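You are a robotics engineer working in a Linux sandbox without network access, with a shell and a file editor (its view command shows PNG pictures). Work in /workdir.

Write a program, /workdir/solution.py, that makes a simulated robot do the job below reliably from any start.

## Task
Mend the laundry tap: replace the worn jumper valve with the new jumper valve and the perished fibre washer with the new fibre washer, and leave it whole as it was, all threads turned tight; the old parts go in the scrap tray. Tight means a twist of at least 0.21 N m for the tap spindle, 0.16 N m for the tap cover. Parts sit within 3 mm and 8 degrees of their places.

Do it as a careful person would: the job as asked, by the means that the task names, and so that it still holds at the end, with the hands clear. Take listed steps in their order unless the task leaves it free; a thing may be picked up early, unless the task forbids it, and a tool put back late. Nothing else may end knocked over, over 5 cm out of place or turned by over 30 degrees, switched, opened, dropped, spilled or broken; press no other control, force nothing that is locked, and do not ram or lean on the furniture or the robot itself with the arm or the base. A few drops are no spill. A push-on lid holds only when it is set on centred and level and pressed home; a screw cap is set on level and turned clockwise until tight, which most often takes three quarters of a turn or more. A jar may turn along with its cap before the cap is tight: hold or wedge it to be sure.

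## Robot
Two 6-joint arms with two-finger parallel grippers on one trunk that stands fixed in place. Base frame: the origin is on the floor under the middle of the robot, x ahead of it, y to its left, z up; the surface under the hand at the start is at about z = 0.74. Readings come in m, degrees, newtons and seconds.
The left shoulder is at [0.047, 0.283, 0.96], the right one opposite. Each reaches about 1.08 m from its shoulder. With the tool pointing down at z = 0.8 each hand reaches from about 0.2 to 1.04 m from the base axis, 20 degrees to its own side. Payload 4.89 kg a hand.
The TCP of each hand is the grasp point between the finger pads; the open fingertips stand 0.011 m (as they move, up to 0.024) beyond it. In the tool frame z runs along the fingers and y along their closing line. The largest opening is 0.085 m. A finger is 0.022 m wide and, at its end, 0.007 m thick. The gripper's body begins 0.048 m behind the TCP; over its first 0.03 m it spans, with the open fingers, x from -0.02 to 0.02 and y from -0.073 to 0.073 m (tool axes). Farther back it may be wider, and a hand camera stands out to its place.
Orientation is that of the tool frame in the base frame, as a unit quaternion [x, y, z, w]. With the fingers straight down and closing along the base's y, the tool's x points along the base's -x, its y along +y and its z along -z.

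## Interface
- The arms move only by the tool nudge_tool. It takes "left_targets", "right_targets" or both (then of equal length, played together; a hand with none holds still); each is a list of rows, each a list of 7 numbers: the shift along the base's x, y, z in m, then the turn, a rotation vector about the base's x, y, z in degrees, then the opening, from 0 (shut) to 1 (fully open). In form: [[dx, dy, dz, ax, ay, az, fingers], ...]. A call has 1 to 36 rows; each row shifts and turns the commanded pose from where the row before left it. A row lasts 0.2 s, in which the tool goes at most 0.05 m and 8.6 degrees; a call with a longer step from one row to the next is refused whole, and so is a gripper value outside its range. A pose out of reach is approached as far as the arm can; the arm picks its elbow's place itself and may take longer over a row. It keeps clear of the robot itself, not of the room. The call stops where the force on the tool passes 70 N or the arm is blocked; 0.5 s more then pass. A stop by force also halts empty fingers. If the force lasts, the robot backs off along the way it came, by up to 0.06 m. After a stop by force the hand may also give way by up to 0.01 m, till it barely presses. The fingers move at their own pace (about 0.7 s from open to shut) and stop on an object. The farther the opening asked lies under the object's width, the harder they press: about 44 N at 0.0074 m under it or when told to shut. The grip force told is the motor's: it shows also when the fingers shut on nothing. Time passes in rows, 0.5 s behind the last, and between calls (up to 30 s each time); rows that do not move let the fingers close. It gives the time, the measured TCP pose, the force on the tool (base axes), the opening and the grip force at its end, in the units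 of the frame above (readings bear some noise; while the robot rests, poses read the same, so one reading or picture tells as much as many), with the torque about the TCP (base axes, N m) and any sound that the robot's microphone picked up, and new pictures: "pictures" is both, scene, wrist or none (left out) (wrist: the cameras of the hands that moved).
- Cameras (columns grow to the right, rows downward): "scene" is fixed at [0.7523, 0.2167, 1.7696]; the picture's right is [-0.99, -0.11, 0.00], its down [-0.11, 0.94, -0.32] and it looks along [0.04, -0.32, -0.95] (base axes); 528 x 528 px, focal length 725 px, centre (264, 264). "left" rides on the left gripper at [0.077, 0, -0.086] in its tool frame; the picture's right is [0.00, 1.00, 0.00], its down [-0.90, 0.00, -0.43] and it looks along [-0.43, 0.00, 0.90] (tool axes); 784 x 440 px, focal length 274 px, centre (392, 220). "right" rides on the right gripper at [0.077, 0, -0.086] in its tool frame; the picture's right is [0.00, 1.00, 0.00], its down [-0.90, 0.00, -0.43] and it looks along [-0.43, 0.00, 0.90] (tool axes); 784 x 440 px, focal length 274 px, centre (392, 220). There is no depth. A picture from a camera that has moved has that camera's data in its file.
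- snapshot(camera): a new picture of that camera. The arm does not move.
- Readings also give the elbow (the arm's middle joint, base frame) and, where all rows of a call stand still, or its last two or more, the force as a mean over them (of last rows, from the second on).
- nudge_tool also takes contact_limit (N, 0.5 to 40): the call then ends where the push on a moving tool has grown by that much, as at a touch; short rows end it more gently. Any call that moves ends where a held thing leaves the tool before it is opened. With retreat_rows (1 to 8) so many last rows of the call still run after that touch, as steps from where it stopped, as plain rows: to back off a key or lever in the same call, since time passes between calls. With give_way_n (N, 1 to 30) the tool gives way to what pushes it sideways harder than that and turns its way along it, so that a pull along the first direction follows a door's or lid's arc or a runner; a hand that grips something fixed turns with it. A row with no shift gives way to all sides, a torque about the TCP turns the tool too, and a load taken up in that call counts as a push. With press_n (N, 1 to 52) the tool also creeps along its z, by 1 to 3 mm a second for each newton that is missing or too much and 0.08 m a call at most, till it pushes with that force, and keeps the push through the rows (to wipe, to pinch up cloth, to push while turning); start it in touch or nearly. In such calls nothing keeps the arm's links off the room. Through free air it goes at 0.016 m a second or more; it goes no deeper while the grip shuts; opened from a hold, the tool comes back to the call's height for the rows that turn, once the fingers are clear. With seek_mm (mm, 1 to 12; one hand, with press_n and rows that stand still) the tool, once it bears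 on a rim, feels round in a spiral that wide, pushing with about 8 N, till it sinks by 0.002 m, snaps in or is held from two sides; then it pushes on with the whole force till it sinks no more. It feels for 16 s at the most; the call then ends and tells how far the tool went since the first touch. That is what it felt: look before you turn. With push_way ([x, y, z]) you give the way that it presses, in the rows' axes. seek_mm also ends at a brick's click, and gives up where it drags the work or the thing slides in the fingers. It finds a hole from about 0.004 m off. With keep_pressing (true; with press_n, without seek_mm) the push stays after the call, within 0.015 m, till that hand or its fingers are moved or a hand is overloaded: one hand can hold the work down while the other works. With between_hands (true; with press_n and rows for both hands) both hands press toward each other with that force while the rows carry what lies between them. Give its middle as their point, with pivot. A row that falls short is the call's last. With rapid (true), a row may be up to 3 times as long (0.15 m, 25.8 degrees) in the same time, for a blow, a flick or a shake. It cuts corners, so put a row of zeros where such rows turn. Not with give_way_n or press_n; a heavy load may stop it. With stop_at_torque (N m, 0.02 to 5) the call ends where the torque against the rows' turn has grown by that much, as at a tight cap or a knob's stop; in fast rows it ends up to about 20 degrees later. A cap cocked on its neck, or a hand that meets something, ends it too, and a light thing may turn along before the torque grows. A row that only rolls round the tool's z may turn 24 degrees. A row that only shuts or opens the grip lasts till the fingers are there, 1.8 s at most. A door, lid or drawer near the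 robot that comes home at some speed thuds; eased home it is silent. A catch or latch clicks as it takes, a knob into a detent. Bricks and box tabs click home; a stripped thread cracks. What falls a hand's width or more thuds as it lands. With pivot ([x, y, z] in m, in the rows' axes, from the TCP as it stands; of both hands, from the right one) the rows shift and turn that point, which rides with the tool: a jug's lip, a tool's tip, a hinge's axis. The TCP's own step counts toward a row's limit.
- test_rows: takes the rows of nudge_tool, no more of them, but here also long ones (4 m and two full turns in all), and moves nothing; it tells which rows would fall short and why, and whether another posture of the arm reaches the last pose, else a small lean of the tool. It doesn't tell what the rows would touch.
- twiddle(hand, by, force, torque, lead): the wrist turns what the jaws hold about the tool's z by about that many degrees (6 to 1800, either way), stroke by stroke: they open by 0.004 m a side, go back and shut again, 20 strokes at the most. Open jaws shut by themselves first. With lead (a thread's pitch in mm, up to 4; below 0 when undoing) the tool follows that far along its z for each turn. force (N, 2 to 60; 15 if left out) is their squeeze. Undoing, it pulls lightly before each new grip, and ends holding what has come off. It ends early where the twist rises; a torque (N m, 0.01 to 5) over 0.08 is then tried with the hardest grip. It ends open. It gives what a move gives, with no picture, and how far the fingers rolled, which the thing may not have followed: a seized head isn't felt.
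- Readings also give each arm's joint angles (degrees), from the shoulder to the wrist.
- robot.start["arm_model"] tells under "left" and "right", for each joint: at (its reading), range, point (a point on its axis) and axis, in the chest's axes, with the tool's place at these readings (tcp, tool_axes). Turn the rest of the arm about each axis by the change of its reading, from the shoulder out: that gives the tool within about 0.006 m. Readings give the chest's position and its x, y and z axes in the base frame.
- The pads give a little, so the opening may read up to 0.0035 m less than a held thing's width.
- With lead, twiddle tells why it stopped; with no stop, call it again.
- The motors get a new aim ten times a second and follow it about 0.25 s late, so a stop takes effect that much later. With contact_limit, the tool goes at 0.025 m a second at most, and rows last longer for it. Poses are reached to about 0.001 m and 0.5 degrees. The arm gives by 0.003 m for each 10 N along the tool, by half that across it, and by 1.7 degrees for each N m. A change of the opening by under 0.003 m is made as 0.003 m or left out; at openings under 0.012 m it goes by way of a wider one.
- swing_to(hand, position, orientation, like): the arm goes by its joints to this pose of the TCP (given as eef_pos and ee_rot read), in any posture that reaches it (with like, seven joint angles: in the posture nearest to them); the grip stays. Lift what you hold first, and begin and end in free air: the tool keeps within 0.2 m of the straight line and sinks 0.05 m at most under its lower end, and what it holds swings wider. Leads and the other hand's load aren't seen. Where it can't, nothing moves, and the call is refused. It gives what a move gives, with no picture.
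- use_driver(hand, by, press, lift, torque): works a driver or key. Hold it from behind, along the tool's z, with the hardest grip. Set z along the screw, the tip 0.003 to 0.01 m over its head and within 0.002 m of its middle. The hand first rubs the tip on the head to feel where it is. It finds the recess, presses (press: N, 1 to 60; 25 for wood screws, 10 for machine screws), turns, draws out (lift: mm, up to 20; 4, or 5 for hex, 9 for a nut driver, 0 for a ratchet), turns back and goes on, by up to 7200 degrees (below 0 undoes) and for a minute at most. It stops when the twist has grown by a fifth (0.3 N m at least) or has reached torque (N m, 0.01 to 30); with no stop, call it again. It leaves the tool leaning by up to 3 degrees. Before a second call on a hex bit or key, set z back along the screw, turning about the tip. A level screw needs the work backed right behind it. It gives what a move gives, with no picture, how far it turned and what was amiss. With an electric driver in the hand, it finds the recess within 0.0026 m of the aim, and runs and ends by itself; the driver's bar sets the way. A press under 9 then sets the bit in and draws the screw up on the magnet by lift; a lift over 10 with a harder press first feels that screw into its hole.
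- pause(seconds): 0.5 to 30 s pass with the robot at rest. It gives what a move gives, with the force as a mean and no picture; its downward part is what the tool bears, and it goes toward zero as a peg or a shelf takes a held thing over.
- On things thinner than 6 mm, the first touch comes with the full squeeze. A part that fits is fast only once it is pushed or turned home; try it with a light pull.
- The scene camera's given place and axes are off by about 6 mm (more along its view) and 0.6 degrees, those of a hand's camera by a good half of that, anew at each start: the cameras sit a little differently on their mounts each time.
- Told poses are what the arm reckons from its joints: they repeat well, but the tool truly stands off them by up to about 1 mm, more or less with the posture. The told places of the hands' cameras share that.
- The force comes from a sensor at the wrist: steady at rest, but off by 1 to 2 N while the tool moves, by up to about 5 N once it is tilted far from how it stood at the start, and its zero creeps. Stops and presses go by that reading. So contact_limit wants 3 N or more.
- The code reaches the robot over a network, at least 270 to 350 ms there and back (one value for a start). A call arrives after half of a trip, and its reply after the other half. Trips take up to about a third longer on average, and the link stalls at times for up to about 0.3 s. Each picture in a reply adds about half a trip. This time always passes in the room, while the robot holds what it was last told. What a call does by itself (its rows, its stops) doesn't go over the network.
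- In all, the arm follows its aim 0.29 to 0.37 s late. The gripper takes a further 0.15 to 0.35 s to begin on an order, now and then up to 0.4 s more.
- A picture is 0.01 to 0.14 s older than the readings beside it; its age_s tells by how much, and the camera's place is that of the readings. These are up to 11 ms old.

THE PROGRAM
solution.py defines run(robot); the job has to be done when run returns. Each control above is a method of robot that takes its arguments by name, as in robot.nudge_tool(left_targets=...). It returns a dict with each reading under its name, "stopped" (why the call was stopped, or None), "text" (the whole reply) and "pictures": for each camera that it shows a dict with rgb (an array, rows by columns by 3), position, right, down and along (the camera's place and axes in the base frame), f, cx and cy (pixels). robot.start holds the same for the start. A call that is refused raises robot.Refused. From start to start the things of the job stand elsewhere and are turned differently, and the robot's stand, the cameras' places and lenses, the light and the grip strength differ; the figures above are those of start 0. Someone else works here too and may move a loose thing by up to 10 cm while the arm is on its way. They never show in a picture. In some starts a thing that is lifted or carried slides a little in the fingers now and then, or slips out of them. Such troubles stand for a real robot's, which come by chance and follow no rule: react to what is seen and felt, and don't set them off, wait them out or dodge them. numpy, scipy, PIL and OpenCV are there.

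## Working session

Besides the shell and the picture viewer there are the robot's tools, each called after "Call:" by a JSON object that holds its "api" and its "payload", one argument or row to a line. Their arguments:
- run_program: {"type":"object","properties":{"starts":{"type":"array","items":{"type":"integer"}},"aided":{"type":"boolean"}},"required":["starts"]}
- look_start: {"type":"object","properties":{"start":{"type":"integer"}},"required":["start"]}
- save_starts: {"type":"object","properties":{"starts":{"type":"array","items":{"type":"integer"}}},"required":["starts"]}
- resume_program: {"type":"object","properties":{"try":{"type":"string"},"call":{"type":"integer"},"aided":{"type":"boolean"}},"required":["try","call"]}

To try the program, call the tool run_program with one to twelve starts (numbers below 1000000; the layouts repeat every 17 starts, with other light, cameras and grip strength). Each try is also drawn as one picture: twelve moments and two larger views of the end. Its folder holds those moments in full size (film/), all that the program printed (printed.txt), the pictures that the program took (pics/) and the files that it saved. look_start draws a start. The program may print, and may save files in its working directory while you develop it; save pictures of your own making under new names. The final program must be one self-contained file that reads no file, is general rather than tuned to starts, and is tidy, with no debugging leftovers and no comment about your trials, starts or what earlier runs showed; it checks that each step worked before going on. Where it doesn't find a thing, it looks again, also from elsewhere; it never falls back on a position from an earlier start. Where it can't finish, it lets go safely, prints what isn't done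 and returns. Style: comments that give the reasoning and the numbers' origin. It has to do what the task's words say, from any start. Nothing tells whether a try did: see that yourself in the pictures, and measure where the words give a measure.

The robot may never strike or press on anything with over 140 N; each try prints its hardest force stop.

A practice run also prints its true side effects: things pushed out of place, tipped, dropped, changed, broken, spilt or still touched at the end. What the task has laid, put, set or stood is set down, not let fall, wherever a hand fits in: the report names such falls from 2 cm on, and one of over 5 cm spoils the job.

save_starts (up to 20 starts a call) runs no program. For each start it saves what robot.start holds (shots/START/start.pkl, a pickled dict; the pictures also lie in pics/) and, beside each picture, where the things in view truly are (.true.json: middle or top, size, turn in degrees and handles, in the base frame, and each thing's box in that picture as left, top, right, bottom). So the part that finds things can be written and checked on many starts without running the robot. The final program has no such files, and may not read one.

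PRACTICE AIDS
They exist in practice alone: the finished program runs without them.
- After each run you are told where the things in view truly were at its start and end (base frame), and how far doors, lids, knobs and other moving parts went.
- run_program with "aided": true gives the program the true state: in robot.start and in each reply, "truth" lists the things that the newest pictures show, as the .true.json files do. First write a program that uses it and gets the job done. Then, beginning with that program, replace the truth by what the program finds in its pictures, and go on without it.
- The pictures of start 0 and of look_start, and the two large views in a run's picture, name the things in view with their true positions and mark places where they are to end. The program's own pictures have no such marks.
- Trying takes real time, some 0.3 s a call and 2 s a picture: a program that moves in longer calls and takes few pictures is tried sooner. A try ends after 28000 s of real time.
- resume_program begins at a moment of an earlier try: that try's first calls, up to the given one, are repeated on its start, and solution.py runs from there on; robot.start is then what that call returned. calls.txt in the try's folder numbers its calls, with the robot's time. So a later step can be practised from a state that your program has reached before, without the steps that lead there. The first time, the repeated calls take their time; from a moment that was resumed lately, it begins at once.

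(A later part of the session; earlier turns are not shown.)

```bash
cd /workdir; ls; wc -l src/*.py dev/*.py; cat build.sh; cat src/0_head.py; cat src/f_plan.py
```

```text
build.sh
dev
pics
runs
shots
solution.py
src
start0
     1 src/0_head.py
   173 src/a_geometry.py
    74 src/b_things.py
   222 src/c2_search.py
   196 src/c_vision.py
   132 src/d_robot.py
   303 src/e_bench.py
   174 src/f_plan.py
   316 src/g_job.py
    63 dev/base.py
    14 dev/cam.py
    26 dev/ds.py
    16 dev/e1.py
    19 dev/e10.py
    26 dev/e11.py
    13 dev/e12.py
     2 dev/e13.py
    12 dev/e14.py
    15 dev/e2.py
    24 dev/e3.py
    11 dev/e4.py
    12 dev/e5.py
    12 dev/e6.py
    21 dev/e7.py
    23 dev/e8.py
    29 dev/e9.py
    75 dev/hook.py
    13 dev/mont.py
   224 dev/p1.py
   240 dev/p2.py
    11 dev/shapes0.py
     4 dev/sub.py
    18 dev/t_big.py
    14 dev/t_gr.py
    18 dev/t_plan.py
    25 dev/t_small.py
    44 dev/tomo.py
    32 dev/v2.py
    53 dev/v3.py
    51 dev/vt.py
  2751 total
#!/bin/sh
# ./build.sh        -> final program;  ./build.sh dev -> with logging hooks
cd /workdir; cat src/0_head.py src/a_geometry.py src/b_things.py src/c_vision.py src/c2_search.py src/d_robot.py src/e_bench.py src/f_plan.py src/g_job.py > solution.py
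[ "$1" = dev ] && cat dev/hook.py >> solution.py
python -c "import ast;ast.parse(open('/workdir/solution.py').read())" && wc -l solution.py
"""Mends the laundry tap."""


# ---------------------------------------------------------------- choosing grips and places

MOST_LEAN = 62          # degrees; beyond it the gripper's body comes down on the board


class Grip(NamedTuple):
    tool: Pose          # where the hand closes
    held: Pose          # the part, in tool axes
    pitch: float        # the tool's angle from the part's axis, about the closing line
    width: float
    opening: float


def cheapest(options, room_for):
    """Of (cost, option) pairs the best that leaves 1 mm of room; each mm short of 6 adds to the cost."""
    best, least = None, np.inf
    for cost, option in sorted(options, key=lambda entry: entry[0]):
        if cost >= least:
            break
        room = room_for(option) / MM
        cost += 2 * max(6 - room, 0)
        if room > 1 and cost < least:
            best, least = option, cost
    return best


def off_floor(points, floor):
    """The points, raised as far as needed for the floor under them not to count as being in their way."""
    return np.maximum(points, [-np.inf, -np.inf, floor + 6 * MM])


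class Planner:
    """Finds grips and set-downs that keep hand and arm off everything on the bench."""

    def __init__(self, bench):
        self.bench = bench
        self.tried = []         # tool poses that led nowhere

    def floor_under(self, part, pose):
        return min(self.bench.floor_at(pose(part.shape.middle)), pose(part.shape.points)[:, 2].min())

    def shyness(self, tool):
        """The cost of going again where the hand has been to no avail."""
        return 10 * sum(np.linalg.norm(tool.p - other.p) < 0.02 and np.linalg.norm(turn_between(tool.R, other.R)) < 25
                        for other in self.tried)

    def grips(self, part, pose, yaw, slanting):
        """(cost, grip) for the square grips, from straight along the part's axis, and perhaps slanting ones.

        Costs are about a point for each ten degrees of lean.
        """
        if part.repeat:
            frame, rolls = pose, range(0, 360, 30 if part is SPINDLE and pose.tilt > 45 else part.repeat)
        else:       # a round part may be turned about its axis till its y is level
            bearing = np.degrees(np.arctan2(pose.axis[1], pose.axis[0])) if 1 < pose.tilt < 179 else 0
            frame, rolls = Pose(turn(bearing * UP) @ turn(pose.tilt * Y), pose.p), range(0, 360, 15)
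        band, floor = np.outer(np.arange(*part.band, 0.5 * MM), UP), self.floor_under(part, pose)
        for roll, pitch in itertools.product(rolls, range(-180, 180, 6) if slanting else [0]):
            R = turn((roll + 90) * UP) @ turn(pitch * Y) @ DOWN     # at no roll the fingers close along its x
            tool_yaw, lean = yaw_and_lean(frame.R @ R)
            if np.linalg.norm(lean) > MOST_LEAN or abs(tool_yaw) > YAW_LIMIT + 2:
                continue
            width = part.width / np.cos(np.radians(wrapped(roll, part.repeat or 15)))
            tip = tip_reach(width)
            places = [(0, (part.tips + tip) * UP)] if pitch == 0 else []
            if slanting:
                places += [(12 + abs(across) / 4, along * UP - R @ [across * MM, 0, tip - 12 * MM])
                           for along in np.linspace(*part.band, 6)[1:-1] for across in (0, -6, 6)]
            for (cost, p), margin in itertools.product(places, (16, 9)):
                # The hand goes only as deep as the floor lets it.
                tool, tips = frame @ Pose(R, p), np.concatenate([finger_blocks(w)[:2, :4] for w in (width, width + margin * MM)])
                tool = tool.shifted(tool.axis * max(floor + 0.5 * MM - tool(tips)[..., 2].min(), 0) / tool.axis[2])
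                held = tool.inverse() @ frame
                x, _, z = held(band).T
                touching = ((abs(x) < 10.5 * MM) & (z < tip - 1 * MM) & (z > tip - 34 * MM)).sum() * 0.5     # mm of its side
                if touching >= min(6, np.ptp(part.band) / MM / 2):
                    cost += (40 / touching + np.linalg.norm(lean) / 10 + abs(tool_yaw - yaw) / 60 + (16 - margin) / 4
                             + self.shyness(tool))
                    yield cost, Grip(tool, tool.inverse() @ pose, pitch, width, width + margin * MM)

    def backed_off(self, part, grip, tool):
        """The tool drawn back along its axis till the open fingers are 12 mm clear of the part."""
        return tool.shifted(-tool.axis * (tip_reach(grip.opening) - grip.held(part.shape.points)[:, 2].min() + 12 * MM))

    def hand_room(self, part, grip, tool, floor):
        """The least gap to other things as the hand comes down and in to that pose, and closes."""
        wide, shut = tool(hand_points(grip.opening)), tool(hand_points(grip.width + 1 * MM))
        if shut[:, 2].min() < floor + 0.3 * MM or wide[:, 2].min() < floor + 0.3 * MM:
            return 0
        back = self.backed_off(part, grip, tool).p - tool.p
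        way = np.array([back * s for s in (0.2, 0.4, 0.7, 1)] + [back + UP * z for z in (0.02, 0.05, 0.1)])
        obstacles, room = self.bench.obstacles(part), np.inf
        for points in (np.concatenate([wide, shut]), wide + way[:, None]):
            room = min(room, gap(off_floor(points, floor), obstacles))
            if room < 1 * MM:
                return 0
        return min(room, self.bench.arm_gap(tool))

    def grip_room(self, part, grip):
        own, pose = [(part.shape, grip.held)], grip.tool @ grip.held
        # Only the pads may meet the part.
        if gap(hand_points(grip.width + 2 * MM), own) < 0.2 * MM:
            return 0
        return self.hand_room(part, grip, grip.tool, self.floor_under(part, pose))

    def square_grip(self, part, pose, yaw):
        return cheapest(self.grips(part, pose, yaw, False), lambda grip: self.grip_room(part, grip))

    def leans(self, grip, tilt):
        """The leans of the tool that would leave the held part at that tilt."""
        return [lean for lean in {wrapped(grip.pitch + tilt), wrapped(grip.pitch - tilt)} if abs(lean) <= MOST_LEAN]

    def set_down(self, part, grip, tilt, spots):
        """The tool's pose for setting the held part down at that tilt on one of the spots (best first), or None."""
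        options = []
        for lean, heading in itertools.product(self.leans(grip, tilt), range(-180, 180, 15)):
            R = turn(heading * UP) @ turn(lean * Y) @ DOWN
            resting = Pose(R) @ grip.held
            # The fingertips reach a little past a washer, and are then the first to come down.
            lowest = resting(part.shape.points)[:, 2].min() if grip.pitch else -max(grip.held.p[2], tip_reach(grip.width))
            foot = at_height(resting(part.shape.middle), lowest)
            # A lying part is best taken again from the robot's side, away from the leaflet.
            cost = abs(heading) / 60 + (angle(resting.axis, Y - X) / 10 if 45 < tilt < 135 else 0)
            options += [(cost + 2 * rank + self.shyness(Pose(R, spot - foot)), (Pose(R, spot - foot), spot[2]))
                        for rank, spot in enumerate(spots)]

        def room_for(option):
            tool, floor = option
            room = gap(off_floor((tool @ grip.held)(part.shape.points), floor), self.bench.obstacles(part))
            return min(room + 2 * MM, self.hand_room(part, grip, tool.shifted(1 * MM * UP), floor)) if room > 1 * MM else 0

        best = cheapest(options, room_for)
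        return best and best[0]

    def transfer(self, part, pose, yaw, tilts, spots):
        """A grip and a set-down that leave the part at the first of these tilts that can be reached."""
        square = self.square_grip(part, pose, yaw) if pose.tilt < 1 else None
        place = square and self.set_down(part, square, 0, spots)
        if place:
            return square, place
        grips = list(self.grips(part, pose, yaw, True))
        for tilt in tilts:
            def room_for(grip):
                room = self.grip_room(part, grip)
                return room if room > 1 * MM and self.set_down(part, grip, tilt, spots) else 0

            grip = cheapest([(cost + min(map(abs, self.leans(grip, tilt))) / 10, grip)
                             for cost, grip in grips if self.leans(grip, tilt)], room_for)
            if grip:
                return grip, self.set_down(part, grip, tilt, spots)
        raise Setback(f"no way was found to take the {part.name} and set it down")

    def board_spots(self, part, upright):
        """Three roomy places on the bare board, well apart; the best one first."""
        bench, ground = self.bench, self.bench.ground
        room = np.min([ground.room] + [shape.distance(pose.inverse()(ground.points + 3 * MM * UP))
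                                       for shape, pose in bench.bodies(part)], axis=0)
        # A slanting hand wants the open middle; parked parts leave it free for that and stay near the tap.
        size = part.width / 2 + 35 * MM if upright else 0.09
        worth = np.minimum(room, size) - 0.04 * np.linalg.norm(ground.points - bench.tap.p + [0.1, 0.03, 0], axis=-1)
        worth[(room < part.width / 2 + 3 * MM) | (ground.points[..., 0] > bench.tap.p[0] + 0.02)] = -1
        spots = []
        while len(spots) < 4 and worth.max() > -1:
            spots.append(at_height(ground.points.reshape(-1, 3)[worth.argmax()], bench.z))
            worth[np.linalg.norm(ground.points - spots[-1], axis=-1) < 0.04] = -1
        return spots

    def tray_spots(self, part):
        """Places in the tray's two halves, the one that is farther from what lies there first."""
        spots = self.bench.tray(np.outer((-24, 24, -12, 12) if part is OLD_WASHER else (30, -30, 15, -15), Y) * MM + TRAY_FLOOR * UP)
        there = [(p.shape, pose) for p, pose in self.bench.places.items() if p is not part]
        return sorted(spots, key=lambda spot: -min(gap(spot[None], there), 0.04))
```

```bash
cd /workdir; cat src/g_job.py
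```

```text
# ---------------------------------------------------------------- the job

TAKING_OFF = (BUTTON, HANDLE, COVER, SPINDLE)
SCRAP = (OLD_VALVE, OLD_WASHER)
FITTING = (NEW_VALVE, NEW_WASHER, SPINDLE, COVER, HANDLE, BUTTON)
ATTEMPTS = 8            # for one part; standing a fallen one up can take three of them


class Job:
    def __init__(self, robot):
        self.robot, self.hand = robot, Hand(robot, "right")
        self.bench = Bench(robot, self.hand)
        self.planner = Planner(self.bench)
        self.carried = None     # (part, grip) while a part hangs in the fingers alone
        self.fastened = set()   # parts that were felt to be tight or home
        self.handle_yaw = None  # on the tap, as it was

    # ------------------------------------------------------------ gripping and letting go

    def close_on(self, part, width):
        """Shuts the fingers and checks that they hold something of that width (the pads give up to 3.5 mm)."""
        self.hand.jaws(0)
        if not -5 * MM < self.hand["opening"] - width < 3 * MM or self.hand["opening"] < 3 * MM:
            raise Setback(f"the fingers didn't close on the {part.name}")

    def regrip(self, part, yaw, z):
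        """Takes a new grip on a threaded part, with the wrist turned back."""
        goal = Pose(attitude(yaw), at_height(self.bench.tap.p, z))
        # The hexagon's corners stand 2.3 mm beyond its flats.
        self.hand.jaws(part.width + 12 * MM)
        self.hand.move(goal)
        self.hand.trim(goal)
        self.close_on(part, part.width)

    def take(self, part, grip):
        """Grips the part, frees it if it is on the tap, and lifts it clear."""
        hand, bench = self.hand, self.bench
        pose = bench.places[part]
        hand.width = grip.opening
        bench.travel(self.planner.backed_off(part, grip, grip.tool))
        # It may have been moved while the hand was on its way.
        if not is_still_at(bench.picture(), part.shape, pose, 4 * MM, bench.bodies(part), part.colour):
            raise Setback(f"the {part.name} is no longer where it was")
        hand.trim(self.planner.backed_off(part, grip, grip.tool))
        touched = hand.feel(grip.tool.p - hand.pose.p)
        if np.linalg.norm(grip.tool.p - hand.pose.p) > 2.5 * MM:
            self.planner.tried.append(grip.tool)
            raise Setback(f"the fingers met something on the way to the {part.name}")
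        # Fingertips that have come down on the board stay just above it.
        hand.trim(Pose(grip.tool.R, at_height(grip.tool.p, hand.pose.p[2] + 0.5 * MM)) if touched else grip.tool)
        bench.unsure.add(part)
        self.fastened.discard(part)
        rest = hand["force"][2]
        self.close_on(part, grip.width)
        seated = bench.on_tap(pose) and pose.tilt < 1
        if seated and part.tight:
            self.unscrew(part, rest)
        elif seated and part is BUTTON:
            self.pull_off(rest)
        # Slowly till it is past what it sat on, so that a part that jams doesn't lift the tap.
        rise = bench.z + part.entry - pose.p[2] if bench.on_tap(pose) else 20 * MM
        if hand.feel((max(rise, 0) + 5 * MM) * UP, limit=12):
            raise Setback(f"the {part.name} doesn't come free")
        self.carried = part, grip

    def release(self, part, grip):
        """Opens the fingers and draws them back along their axis."""
        self.carried = None
        self.hand.jaws(grip.opening)
        self.hand.move(self.planner.backed_off(part, grip, self.hand.pose), step=20 * MM)

    def set_down(self, part, grip, tool):
        """Lowers the part till it is felt to rest; the 12 mm each way allow for a slide in the fingers."""
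        hand, bench = self.hand, self.bench
        bench.travel(tool.shifted(12 * MM * UP))
        if self.hand["opening"] < grip.width - 5 * MM:
            raise Setback(f"the {part.name} has slipped out")
        if not hand.feel(-26 * MM * UP) or hand.pose.p[2] > tool.p[2] + 9 * MM:
            self.planner.tried.append(tool)
            raise Setback(f"the place for the {part.name} isn't as it was")
        bench.places[part] = Pose(tool.R, at_height(hand.pose.p, tool.p[2])) @ grip.held
        self.release(part, grip)
        if grip.pitch == 0:
            bench.unsure.discard(part)

    def recover(self):
        """Leaves the hand empty and high after a setback: a carried part is set down on the board first."""
        hand, bench = self.hand, self.bench
        for rank in range(3):
            part, grip = self.carried or (None, None)
            if part is None or hand["opening"] < grip.width - 5 * MM or hand["grasp_force"] < 10:
                break
            spots = self.planner.board_spots(part, grip.pitch == 0)[rank:]
            places = (self.planner.set_down(part, grip, tilt, spots) for tilt in (0, part.lying or 0, 180))
            place = next(filter(None, places), None)
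            with contextlib.suppress(Setback):
                if place:
                    self.set_down(part, grip, place)
        self.carried = None
        with contextlib.suppress(Setback):
            hand.jaws(min(hand["opening"] + 12 * MM, WIDEST))
            hand.feel(-30 * MM * hand.pose.axis, limit=10)
        hand.move(Pose(hand.pose.R, at_height(hand.pose.p, max(bench.high, hand.pose.p[2]))))
        self.robot.pause(seconds=2)     # for what has fallen to come to rest

    # ------------------------------------------------------------ threads and the button

    def stroke(self, by, pace, lead=0.0, **options):
        """Rolls by that many degrees, following the thread; `lead` more at the start keeps a light pull or push."""
        count = int(np.ceil(abs(by) / pace))
        shifts = np.full(count, PITCH * by / 360 / count)
        shifts[:3] += lead / 3
        return self.hand.send([self.hand.row(shift * UP, by / count * UP) for shift in shifts], **options)

    def unscrew(self, part, rest):
        """Turns the part anticlockwise under a pull of about 5 N, until it follows that pull."""
        hand = self.hand
        self.stroke(24, 8)      # gently, while the thread breaks loose
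        for _ in range(2 * THREAD_TURNS + 1):
            self.stroke(max(YAW_LIMIT - hand.yaw, 1), 23.5, 2 * MM)
            z = hand.pose.p[2]
            if hand["force"][2] - rest > -3.2:
                hand.send([hand.row(3 * MM * UP)])
                if hand.pose.p[2] > z + 2 * MM and hand["force"][2] - rest > -4:
                    return
            # 300 degrees are five flats of the hexagon.
            self.regrip(part, hand.yaw - 2 * YAW_LIMIT, z)
        raise Setback(f"the {part.name} doesn't come off its thread")

    def screw_tight(self, part):
        """Turns the part clockwise from the start of its thread until the twist is twice what is asked."""
        hand = self.hand
        z = self.bench.z + part.seat + PITCH * THREAD_TURNS + part.tips + tip_reach(part.width)
        turned, yaw = 0, hand.yaw
        while turned < 360 * (THREAD_TURNS + 2):
            self.regrip(part, yaw, z)
            rest = hand["wrist_torque"][2]
            # Fast rows overrun a stop, so the stroke that should end the thread is slow.
            stopped = self.stroke(-2 * YAW_LIMIT, 23.5 if turned < 360 * (THREAD_TURNS - 1) else 12,
                                  -3 * MM if turned == 0 else -1 * MM, stop_at_torque=0.15)
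            while stopped and hand.yaw > -YAW_LIMIT - 5:
                hand.send([hand.row(rotation=-1.5 * UP)])
                twist = hand["wrist_torque"][2] - rest
                if twist > 2 * part.tight + 0.03:
                    if turned + yaw - hand.yaw < 360 * (THREAD_TURNS - 1):
                        raise Setback(f"the {part.name} binds before the end of its thread")
                    self.fastened.add(part)
                    return
            turned, z = turned + yaw - hand.yaw, hand.pose.p[2]
            yaw = YAW_LIMIT - (YAW_LIMIT + 3 - hand.yaw) % 60 + 3
        raise Setback(f"the thread of the {part.name} doesn't take")

    def pull_off(self, rest):
        """Pulls on the button, 2 N more at each step, till it comes. The tap weighs 27 N and mustn't be lifted."""
        hand, z = self.hand, self.hand.pose.p[2]
        for step in range(20):
            hand.send([hand.row(1 * MM * UP)])
            if hand.pose.p[2] > z + 3 * MM and hand["force"][2] - rest > -5:
                return
            if hand["force"][2] - rest < -25:
                break
        hand.send([hand.row(-(step + 1) * MM * UP / 4)] * 4)
        raise Setback("the button doesn't come off")

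    def press_button(self, grip):
        """Presses the button home with the shut fingertips, and tries it with a pull of about 4 N."""
        hand, bench = self.hand, self.bench
        tool = hand.pose
        self.release(BUTTON, grip)
        for trial in (True, False):
            bench.feel_button()
            hand.send([hand.row()] * 15, press_n=48)
            hand.move(hand.pose.shifted(25 * MM * UP))
            if trial:
                hand.width = grip.opening
                goal = Pose(tool.R, bench.seat(BUTTON).p + (BUTTON.tips + tip_reach(BUTTON.width)) * UP)
                hand.send([hand.row()])
                hand.move(goal, step=10 * MM)
                hand.trim(goal)
                self.close_on(BUTTON, BUTTON.width)
                z = hand.pose.p[2]
                hand.send([hand.row(2 * MM * UP)])
                fast = hand.pose.p[2] < z + 1 * MM
                hand.send([hand.row(-2 * MM * UP)])
                self.release(BUTTON, grip)
        if not fast or abs(bench.feel_button() - bench.z - TAP_TOP) > 1.5 * MM:
            raise Setback("the button isn't home")
        self.fastened.add(BUTTON)

    # ------------------------------------------------------------ the three kinds of step

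    def grip_yaw(self, part, pose):
        """The yaw to take a part with: a thread wants the whole stroke ahead."""
        return -YAW_LIMIT if part.tight and self.bench.on_tap(pose) else 0

    def is_aside(self, part, pose):
        return pose.tilt < 1 and not self.bench.on_tap(pose)

    def put_aside(self, part, pose):
        """Stands the part on the board, or lays it there as a step on the way to that."""
        if part is HANDLE and self.handle_yaw is None:
            self.handle_yaw = pose.yaw - self.bench.tap.yaw
        grip, place = self.planner.transfer(part, pose, self.grip_yaw(part, pose), (0, 12, part.lying or 0),
                                            self.planner.board_spots(part, pose.tilt < 1))
        if (place @ grip.held).tilt > 45:
            self.planner.tried.append(place)
        self.take(part, grip)
        self.set_down(part, grip, place)

    def is_scrapped(self, part, pose):
        if self.bench.on_tap(pose):
            return False
        x, y, z = self.bench.find_tray().inverse()(pose(part.shape.points)).T
        return abs(x).max() < 45 * MM and abs(y).max() < 60 * MM and z.min() < 10 * MM

    def scrap(self, part, pose):
        if self.bench.on_tap(pose):
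            self.bench.find_tray()
        tilts = sorted((0, part.lying or 0), key=lambda tilt: abs(tilt - pose.tilt))
        grip, place = self.planner.transfer(part, pose, 0, tilts, self.planner.tray_spots(part))
        self.take(part, grip)
        self.set_down(part, grip, place)

    def is_fitted(self, part, pose):
        """Well inside the 3 mm and 8 degrees that are allowed, and fastened if it can be."""
        turned = wrapped(pose.yaw - self.bench.tap.yaw - self.handle_yaw, 90) if part is HANDLE else 0
        return (np.linalg.norm(pose.p - self.bench.seat(part).p) < 2 * MM and pose.tilt < 4 and abs(turned) < 5
                and (part in self.fastened or not (part.tight or part is BUTTON)))

    def fit(self, part, pose):
        """Takes the part squarely and puts it on the tap; one that isn't standing free is first stood on the board."""
        hand, bench = self.hand, self.bench
        grip = self.is_aside(part, pose) and self.planner.square_grip(part, pose, 0)
        if not grip:
            return self.put_aside(part, pose)
        if part is SPINDLE and not self.is_fitted(NEW_VALVE, bench.find(NEW_VALVE)):
            return self.achieve(NEW_VALVE, self.is_fitted, self.fit)
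        self.take(part, grip)
        yaw = YAW_LIMIT if part.tight else wrapped(bench.tap.yaw + self.handle_yaw, 90)
        home = Pose(attitude(yaw), bench.seat(part).p + (grip.held.p[2] + PITCH * THREAD_TURNS * bool(part.tight)) * UP)
        above = Pose(home.R, at_height(home.p, bench.z + part.entry + grip.held.p[2] + 12 * MM))
        bench.travel(above)
        hand.trim(above)
        picture, held = bench.picture(), hand.pose @ grip.held
        # Of the valve too little shows between the pads; a slide of it is felt instead.
        if part is not NEW_VALVE and not is_still_at(picture, part.shape, held, 2 * MM, colour=part.colour):
            raise Setback(f"the {part.name} has slid in the fingers")
        if not is_still_at(picture, TAP_SHAPE, bench.tap, 4 * MM, [(part.shape, held), *bench.bodies(part)[1:]]):
            self.recover()
            bench.look_round()
            raise Setback("the tap is no longer where it was")
        hand.feel((home.p[2] - above.p[2] - 4 * MM) * UP)
        # Washer and button sit so little lower at home than on a rim that the height doesn't tell.
        for count in range(2):
            if hand.pose.p[2] > home.p[2] + 2.5 * MM or (count == 0 and part in (NEW_WASHER, BUTTON)):
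                hand.send([hand.row()], press_n=8, seek_mm=3)
                hand.feel((home.p[2] - hand.pose.p[2] - 4 * MM) * UP)
        if hand.pose.p[2] > home.p[2] + 3 * MM:
            raise Setback(f"the {part.name} doesn't go into its place")
        self.carried = None
        bench.places[part] = Pose(home.R @ grip.held.R, bench.seat(part).p)
        if part is BUTTON:
            self.press_button(grip)
        elif part.tight:
            self.screw_tight(part)
            bench.places[part] = Pose(hand.pose.R @ grip.held.R, bench.seat(part).p)
        if part is not BUTTON:
            self.release(part, grip)
        if part in self.fastened:
            bench.unsure.discard(part)

    # ------------------------------------------------------------ all of it

    def achieve(self, part, done, step):
        """Looks at the part and takes the step, over again, until a look shows that it is done."""
        for _ in range(ATTEMPTS):
            try:
                pose = self.bench.find(part)
                if done(part, pose):
                    return
                step(part, pose)
            except (Setback, self.robot.Refused) as trouble:
                print("Setback:", trouble)
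                self.recover()
        raise Stuck(f"the {part.name} couldn't be brought to its place")

    def steps(self):
        # A valve that lies is stood up first, while the board has the most room for that.
        return ([("stand the jumper valve ready", NEW_VALVE, self.is_aside, self.put_aside)]
                + [(f"take off the {part.name}", part, self.is_aside, self.put_aside) for part in TAKING_OFF]
                + [(f"put the {part.name} in the tray", part, self.is_scrapped, self.scrap) for part in SCRAP]
                + [(f"fit the {part.name}", part, self.is_fitted, self.fit) for part in FITTING]
                + [(f"check that the {part.name} is in the tray", part, self.is_scrapped, self.scrap) for part in SCRAP])

    def run(self):
        left, steps = Hand(self.robot, "left"), self.steps()
        try:
            # One hand does it all. The other makes room and uncovers the scene camera's view.
            left.move(Pose(attitude(0), np.array([0.45, 0.36, 1.15])))
            self.bench.first_look()
            while steps:
                _, part, done, step = steps[0]
                self.achieve(part, done, step)
                steps.pop(0)
            print("The tap is mended.")
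        except (Stuck, Setback, self.robot.Refused) as trouble:
            print(f"Stopped, as {trouble}. Not done:", "; ".join(step[0] for step in steps))
        with contextlib.suppress(Setback, self.robot.Refused):
            self.recover()
            self.hand.move(Pose(attitude(0), at_height(self.hand.pose.p, self.bench.high + 0.05)))


def run(robot):
    Job(robot).run()
```

```bash
cd /workdir; cat src/a_geometry.py src/b_things.py src/d_robot.py
```

```text
import contextlib
import copy
import itertools
from typing import NamedTuple

import cv2
import numpy as np
from scipy import ndimage
from scipy.optimize import least_squares
from scipy.spatial.transform import Rotation

MM = 0.001
X, Y, UP = np.eye(3)


# ---------------------------------------------------------------- geometry

def turn(vector):
    """Rotation matrix of a rotation vector in degrees."""
    return cv2.Rodrigues(np.radians(np.asarray(vector, float)))[0]


def turn_between(start, end):
    """Rotation vector (degrees, base axes) that takes one orientation to another."""
    return Rotation.from_matrix(end @ start.T).as_rotvec(degrees=True)


def unit(vector):
    return vector / (np.linalg.norm(vector, axis=-1, keepdims=True) + 1e-12)


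def angle(a, b):
    return float(np.degrees(np.arccos(np.clip(unit(a) @ unit(b), -1, 1))))


def swing(start, end):
    """The shortest rotation from one direction to another."""
    axis = np.cross(start, end)
    return turn(angle(start, end) * (unit(axis) if np.linalg.norm(axis) > 1e-9 else X))


def apart(a, b):
    """Distance of two points, seen from above."""
    return float(np.hypot(*(a - b)[:2]))


def wrapped(degrees, period=360):
    return (degrees + period / 2) % period - period / 2


def at_height(point, z):
    return np.array([point[0], point[1], z])


class Pose(NamedTuple):
    R: np.ndarray = np.eye(3)
    p: np.ndarray = np.zeros(3)

    def __call__(self, points):
        return points @ self.R.T + self.p

    def __matmul__(self, other):
        return Pose(self.R @ other.R, self(other.p))

    def inverse(self):
        return Pose(self.R.T, -self.p @ self.R)

    def shifted(self, by):
        return Pose(self.R, self.p + by)

    @property
    def axis(self):
        return self.R[:, 2]

    @property
    def tilt(self):
        return angle(self.axis, UP)

    @property
    def yaw(self):
        return float(np.degrees(np.arctan2(self.R[1, 0], self.R[0, 0])))


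class Lathe:
    """A body turned from an outline of (radius, height) corners in mm, listed anticlockwise.

    With 4 or 6 sides it is a prism, whose radii are measured to the flats. `longer` draws a
    four-sided one out to an oblong, by that many mm at each end of x and y.
    """
    CELL, BORDER = 0.25 * MM, 8

    def __init__(self, outline, sides=36, place=Pose(), longer=(0, 0)):
        self.outline, self.longer = np.array(outline) * MM, np.array(longer) * MM
        self.sides, self.place, self.back = sides, place, place.inverse()
        # Signed distance to the outline, as a picture in (radius, height).
        self.cell = max(self.CELL, np.ptp(self.outline, axis=0).max() / 400)
        self.corner = self.outline.min(0) * [0, 1] - self.BORDER * self.cell
        cells = (self.outline - self.corner) / self.cell
        cells[self.outline[:, 0] == 0, 0] = 0
        solid = np.zeros(np.ceil(cells.max(0)).astype(int)[::-1] + self.BORDER, np.uint8)
        cv2.fillPoly(solid, [np.round(cells).astype(np.int32)], 1)
        outside, inside = (ndimage.distance_transform_edt(m) for m in (1 - solid, solid))
        self.field = (outside - np.maximum(inside - 1, 0)) * self.cell

    def raised(self, by):
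        twin = copy.copy(self)
        twin.place = self.place.shifted(by * UP)
        twin.back = twin.place.inverse()
        return twin

    def distance(self, points):
        """Distance of points from the body, below zero inside it."""
        x, y, z = np.moveaxis(self.back(points), -1, 0)
        if self.sides == 4:
            r = np.maximum(np.maximum(abs(x) - self.longer[0], abs(y) - self.longer[1]), 0)
        elif self.sides == 6:
            r = np.maximum(abs(x), 0.5 * abs(x) + 0.866 * abs(y))
        else:
            r = np.hypot(x, y)
        u, v = (r - self.corner[0]) / self.cell + 0.5, (z - self.corner[1]) / self.cell + 0.5
        cu, cv = np.minimum(u, self.field.shape[1] - 1), np.clip(v, 0, self.field.shape[0] - 1)
        return self.field[cv.astype(int), cu.astype(int)] + np.hypot(u - cu, v - cv) * self.cell

    def mesh(self):
        """Its edges as (start, end, one face's normal, the other's) and faces as (middle, area)."""
        around = (np.arange(self.sides) + 0.5) * 2 * np.pi / self.sides
        ring = np.column_stack([np.cos(around), np.sin(around)])
        ring /= np.cos(np.pi / self.sides) if self.sides < 8 else 1
        here = self.place(np.array([np.column_stack([r * ring + np.sign(r * ring) * self.longer,
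                                                     np.full(self.sides, z)]) for r, z in self.outline]))
        beside, above = np.roll(here, -1, 1), np.roll(here, -1, 0)
        across = np.roll(above, -1, 1)
        area = np.cross(across - here, above - beside) / 2
        normal = unit(area)
        edges = np.concatenate([np.stack([here, beside, normal, np.roll(normal, 1, 0)], 2),
                                np.stack([here, above, normal, np.roll(normal, 1, 1)], 2)]).reshape(-1, 4, 3)
        real = np.linalg.norm(edges[:, 2:], axis=2).min(1) > 0.5
        faces = np.stack([(here + beside + above + across) / 4, area], 2).reshape(-1, 2, 3)
        return edges[real], faces[np.linalg.norm(faces[:, 1], axis=1) > 1e-9]


class Shape:
    """A union of lathes, with points along its edges (for pictures) and over its faces."""

    def __init__(self, *lathes, spacing=2.5 * MM):
        self.lathes = lathes
        edges, faces = (np.concatenate(kind) for kind in zip(*(lathe.mesh() for lathe in lathes)))
        run = edges[:, 1] - edges[:, 0]
        count = np.maximum(np.round(np.linalg.norm(run, axis=1) / spacing), 1).astype(int)
        which = np.repeat(np.arange(len(edges)), count)
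        share = np.concatenate([(np.arange(n) + 0.5) / n for n in count])
        points = edges[which, 0] + share[:, None] * run[which]
        outer = self.distance(points) > -0.6 * MM
        self.points, which = points[outer], which[outer]
        self.runs, self.normals = (run / count[:, None])[which], edges[which, 2:]
        # A bend of over 30 degrees shows from any side, a gentler one only as the outline.
        self.sharp = np.einsum("ij,ij->i", self.normals[:, 0], self.normals[:, 1]) < 0.866
        self.faces = faces[self.distance(faces[:, 0]) > -0.6 * MM]
        self.middle = (self.points.min(0) + self.points.max(0)) / 2
        self.radius = np.linalg.norm(self.points - self.middle, axis=1).max()

    def distance(self, points):
        return np.min([lathe.distance(points) for lathe in self.lathes], axis=0)


def box(length, width, low, high, place=Pose()):
    half = min(length, width) / 2
    return Lathe([(0, low), (half, low), (half, high), (0, high)], 4, place, (length / 2 - half, width / 2 - half))


def level(height, bearing=0):
    """The place of a lathe that lies level at that height (mm) and points along that bearing."""
    return Pose(turn(bearing * UP) @ turn(90 * Y), height * MM * UP)


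# ---------------------------------------------------------------- the things of the job
# Outlines are in mm, measured in close pictures from above and from the side. Heights on the
# tap count from the board that its plate stands on.

# Colours as ranges of warmth (log R/B), greenness (log GG/RB) and lightness (mean log), each
# taken relative to the blue board, which cancels a camera's cast and the light.
BOARD_COLOUR = np.array([-0.22, 0.04, 4.75])
COLOURS = {
    "board": ((-0.12, 0.12), (-0.09, 0.10), (-0.7, 0.6)),
    "red": ((0.7, 3), (-3, -0.35), (-2, 1)),
    "brass": ((0.75, 3), (0.15, 2), (-1.6, 0.45)),
    "chrome": ((0.11, 0.5), (-0.12, 0.12), (-0.5, 2)),
    "verdigris": ((-0.25, 0.6), (0.38, 2), (-1.6, 0.5)),
    "brown": ((0.42, 0.95), (-0.2, 0.14), (-1.6, 0.25)),
    "green": ((-0.05, 0.45), (0.14, 0.45), (-1, 0.3)),
    "yellow": ((0.5, 3), (0.25, 2), (-1, 1.2)),
    "paper": ((0.13, 0.6), (-0.12, 0.12), (0.2, 2)),
}

HANDLE_ARM = [(0, 9), (4.4, 9), (4.3, 17.5), (6.3, 23.5), (6.3, 26), (5.5, 28), (4, 29), (0, 29)]
VALVE_SHAPE = Shape(Lathe([(0, 0), (8.5, 0), (9, 2.5), (9, 5), (3.2, 5), (3.2, 35), (2.5, 36), (0, 36)], 24))
WASHER_SHAPE = Shape(Lathe([(12.3, 0), (19, 0), (19, 3), (12.3, 3)]))
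TAP_SHAPE = Shape(box(150, 110, 0, 17), Lathe([(0, 19), (8, 19), (8, 106), (0, 111)], 16, level(48)),
                  Lathe([(0, 17), (28, 17), (28, 23.5), (19, 24), (19, 60), (27, 60), (27, 66), (20, 66), (20, 74.5),
                         (16, 74.5), (16, 80.7), (11.75, 80.7), (11.75, 83), (9.9, 83), (9.9, 66), (0, 66)]))
TRAY_SHAPE = Shape(Lathe([(0, 0), (45, 0), (45, 22), (42, 22), (42, 4), (0, 4)], 4, longer=(0, 15)), spacing=5 * MM)
# The leaflet is a sheet that leans back on a prop; its origin is the middle of its foot.
LEAFLET_SHAPE = Shape(box(420, 4, 0, 297, Pose(turn(27 * X))), spacing=20 * MM)
TAP_TOP = 148 * MM
PITCH, THREAD_TURNS = 1.5 * MM, 4       # of both threads, as felt in undoing them
TABLE, PEG = -9 * MM, 10 * MM           # the table's top and the shelf of the washer's peg, from the board
TRAY_FLOOR, PLATE = 4 * MM, 17 * MM     # from the undersides of tray and tap


class Part(NamedTuple):
    name: str
    shape: Shape
    colour: str
    seat: float             # the height of its foot on the tap
    entry: float            # the height of what it has to pass over on the way there
    width: float            # across the grip
    band: tuple             # from where to where along its axis it has that width
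    tips: float             # where the fingertips are on it for fitting, from its foot
    lying: float = None     # the tilt at which it rests on its side
    repeat: int = 0         # degrees from one flat or arm to the next; 0 if it is round
    tight: float = 0        # the twist that its thread needs, in N m


def part_in_mm(name, shape, colour, seat, entry, width, band, tips, **more):
    return Part(name, shape, colour, seat * MM, entry * MM, width * MM, (band[0] * MM, band[1] * MM), tips * MM, **more)


BUTTON = part_in_mm("tap button", Shape(Lathe([(0, 8), (3, 8), (3, 0), (8.2, 0), (8.8, 1.4), (9, 3), (9, 9), (8.8, 10.6), (8.2, 12), (0, 12)], 24)),
              "red", 136, 143, 18, (0, 12), 1.5, lying=90)
HANDLE = part_in_mm("cross handle", Shape(Lathe([(5.3, 0), (10.8, 0), (11.5, 0.7), (11.5, 18.5), (10, 20), (5.3, 20)]),
                                    *(Lathe(HANDLE_ARM, 20, level(11, bearing)) for bearing in (0, 90, 180, 270))),
              "chrome", 116, 143, 58, (7, 15), 2, repeat=90)
COVER = part_in_mm("tap cover", Shape(Lathe([(21.5, 0), (26, 0), (26, 37), (23.5, 38), (23.5, 42), (17, 42), (17, 46), (10.5, 46),
                                       (10.5, 40), (21.5, 37)])),
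             "chrome", 66, 143, 52, (0, 37), 14.5, lying=90, tight=0.16)
SPINDLE = part_in_mm("tap spindle", Shape(Lathe([(0, 27), (4, 27), (4, 0), (9.5, 0), (9.5, 40), (4.6, 40), (4.6, 61), (2.7, 61), (2.7, 67),
                                           (2, 68), (0, 68)], 24), Lathe([(5, 9), (14.5, 9), (14.5, 27), (5, 27)], 6)),
               "brass", 75, 102, 29, (9, 27), 12, lying=90, repeat=60, tight=0.21)
OLD_VALVE = part_in_mm("worn jumper valve", VALVE_SHAPE, "verdigris", 66, 83, 6.4, (6, 35), 20.3, lying=101)
NEW_VALVE = OLD_VALVE._replace(name="jumper valve", colour="brass")
OLD_WASHER = part_in_mm("perished fibre washer", WASHER_SHAPE, "brown", 80.7, 102, 38, (0, 3), -4.5)
NEW_WASHER = OLD_WASHER._replace(name="fibre washer", colour="red")


def mounted(*parts):
    """The lathes of these parts at their places on the tap."""
    return [lathe.raised(part.seat) for part in parts for lathe in part.shape.lathes]


# ---------------------------------------------------------------- the hand and its arm

DOWN = np.diag([-1.0, 1.0, -1.0])       # tool axes with the fingers straight down
WIDEST = 85 * MM
YAW_LIMIT = 150                         # the last joint ends at 175 and stands 10 to 25 off the yaw


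class Setback(Exception):
    """A step didn't work out; after a new look it can be tried again."""


class Stuck(Exception):
    """The job can't be finished."""


def attitude(yaw, lean=np.zeros(3)):
    """Tool axes: fingers down, turned by `yaw` about the vertical, then leant by a level rotation vector."""
    return turn(lean) @ turn(yaw * UP) @ DOWN


def yaw_and_lean(R):
    leant = swing(-UP, R[:, 2])
    ahead = -R[:, 0] @ leant
    return float(np.degrees(np.arctan2(ahead[1], ahead[0]))), turn_between(np.eye(3), leant)


class Arm:
    """The arm's joints, to tell ahead whether a pose is in reach and where the links will be."""

    def __init__(self, start, side):
        model = start["arm_model"][side]
        chest = Pose(np.array(start["chest axes"]).T, np.array(start["chest position"]))
        real = np.linalg.norm(model["axis"], axis=1) > 0.5
        self.at, self.range, points, axes = (np.array(model[k])[real] for k in ("at", "range", "point", "axis"))
        self.points, self.axes = chest(points), unit(axes @ chest.R.T)
        self.tool = chest @ Pose(np.array(model["tool_axes"]).T, np.array(model["tcp"]))

    def links(self, goal):
        """Points along forearm and wrist with the tool at `goal`; None if the joints don't get there."""
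        by = np.zeros(6)
        by[5] = yaw_and_lean(self.tool.R)[0] - yaw_and_lean(goal.R)[0]
        for _ in range(25):     # Newton steps from the start posture, which keeps the elbow up
            moved, points, axes = Pose(), [], []
            for point, axis, change in zip(self.points, self.axes, by):
                points.append(moved(point))
                axes.append(moved.R @ axis)
                R = turn(axis * change)
                moved = moved @ Pose(R, point - R @ point)
            tool, points, axes = moved @ self.tool, np.array(points), np.array(axes)
            error = np.append(goal.p - tool.p, np.radians(turn_between(tool.R, goal.R)))
            if np.linalg.norm(error) < 1e-3:
                break
            slopes = np.hstack([np.cross(axes, tool.p - points), axes]).T
            step = np.degrees(np.linalg.lstsq(slopes, error, rcond=None)[0])
            by += step * min(1, 25 / abs(step).max())
        else:
            return None
        joints = self.at + by
        # Near its ends a joint has no room to trim, and with the fifth near 0 or 180 the wrist would whirl.
        if (abs(joints - self.range.mean(1)) > np.ptp(self.range, axis=1) / 2 - 5).any() or not 25 < abs(joints[4]) < 155:
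            return None
        chain = [*points[2:5], points[4] + axes[4] * ((points[5] - points[4]) @ axes[4]), points[5]]
        return np.concatenate([np.linspace(a, b, 6) for a, b in zip(chain, chain[1:])])


class Hand:
    """One hand: its newest readings, and its moves as rows of nudge_tool."""

    def __init__(self, robot, side):
        self.robot, self.side, self.reply = robot, side, robot.start
        self.width = WIDEST     # the opening that the rows ask for

    def __getitem__(self, reading):
        return self.reply[f"{self.side}_{reading}"]

    @property
    def pose(self):
        return Pose(Rotation.from_quat(self["ee_rot"]).as_matrix(), np.array(self["eef_pos"]))

    @property
    def yaw(self):
        return yaw_and_lean(self.pose.R)[0]

    def row(self, shift=(0, 0, 0), rotation=(0, 0, 0)):
        return [*map(float, shift), *map(float, rotation), float(np.clip(self.width / WIDEST, 0, 1))]

    def send(self, rows, **options):
        """Plays the rows. True if a limit among the options ended them; any other stop is a setback."""
        for first in range(0, len(rows), 36):
            self.reply = self.robot.nudge_tool(**{self.side + "_targets": rows[first:first + 36]}, **options)
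            why = self.reply["stopped"]
            if why and (not options or "left the tool" in why):
                raise Setback(why)
            if why:
                return True
        return False

    def rows(self, start, end, step):
        """Rows along a straight line. A row may turn 8.6 degrees, or 24 if it only rolls, so rolls go first."""
        (yaw, lean), (end_yaw, end_lean) = yaw_and_lean(start.R), yaw_and_lean(end.R)
        leaning = np.linalg.norm(end_lean - lean)
        count = int(np.ceil(max(np.linalg.norm(end.p - start.p) / step, leaning / 6, 1)))
        spare = 8.2 * count - leaning
        rolled = end_yaw - np.clip(end_yaw - yaw, -spare, spare)
        way = [Pose(attitude(y, lean), start.p) for y in np.linspace(yaw, rolled, int(np.ceil(abs(rolled - yaw) / 23.5)) + 1)]
        way += [Pose(attitude(rolled + s * (end_yaw - rolled), lean + s * (end_lean - lean)), start.p + s * (end.p - start.p))
                for s in np.arange(1, count + 1) / count]
        return [self.row(b.p - a.p, turn_between(a.R, b.R)) for a, b in zip(way, way[1:])]

    def move(self, *poses, step=45 * MM, **options):
        """Goes through these poses; a last row of zeros lets the arm catch up with its aim."""
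        way = [self.pose, *poses]
        return self.send([r for a, b in zip(way, way[1:]) for r in self.rows(a, b, step)] + [self.row()], **options)

    def trim(self, goal):
        """Takes out the last millimetre by which a move may miss."""
        for _ in range(3):
            miss = goal.p - self.pose.p
            if np.hypot(*miss[:2]) < 0.4 * MM and abs(miss[2]) < 0.8 * MM:
                break
            self.send([self.row(miss, turn_between(self.pose.R, goal.R))])

    def feel(self, shift, limit=4):
        """Goes slowly by that shift; True if it touched something on the way. 4 N is over the sensor's noise."""
        count = int(np.ceil(np.linalg.norm(shift) / (4 * MM)))
        return self.send([self.row(shift / count)] * count, contact_limit=limit)

    def jaws(self, width):
        self.width = width
        self.send([self.row()])
```

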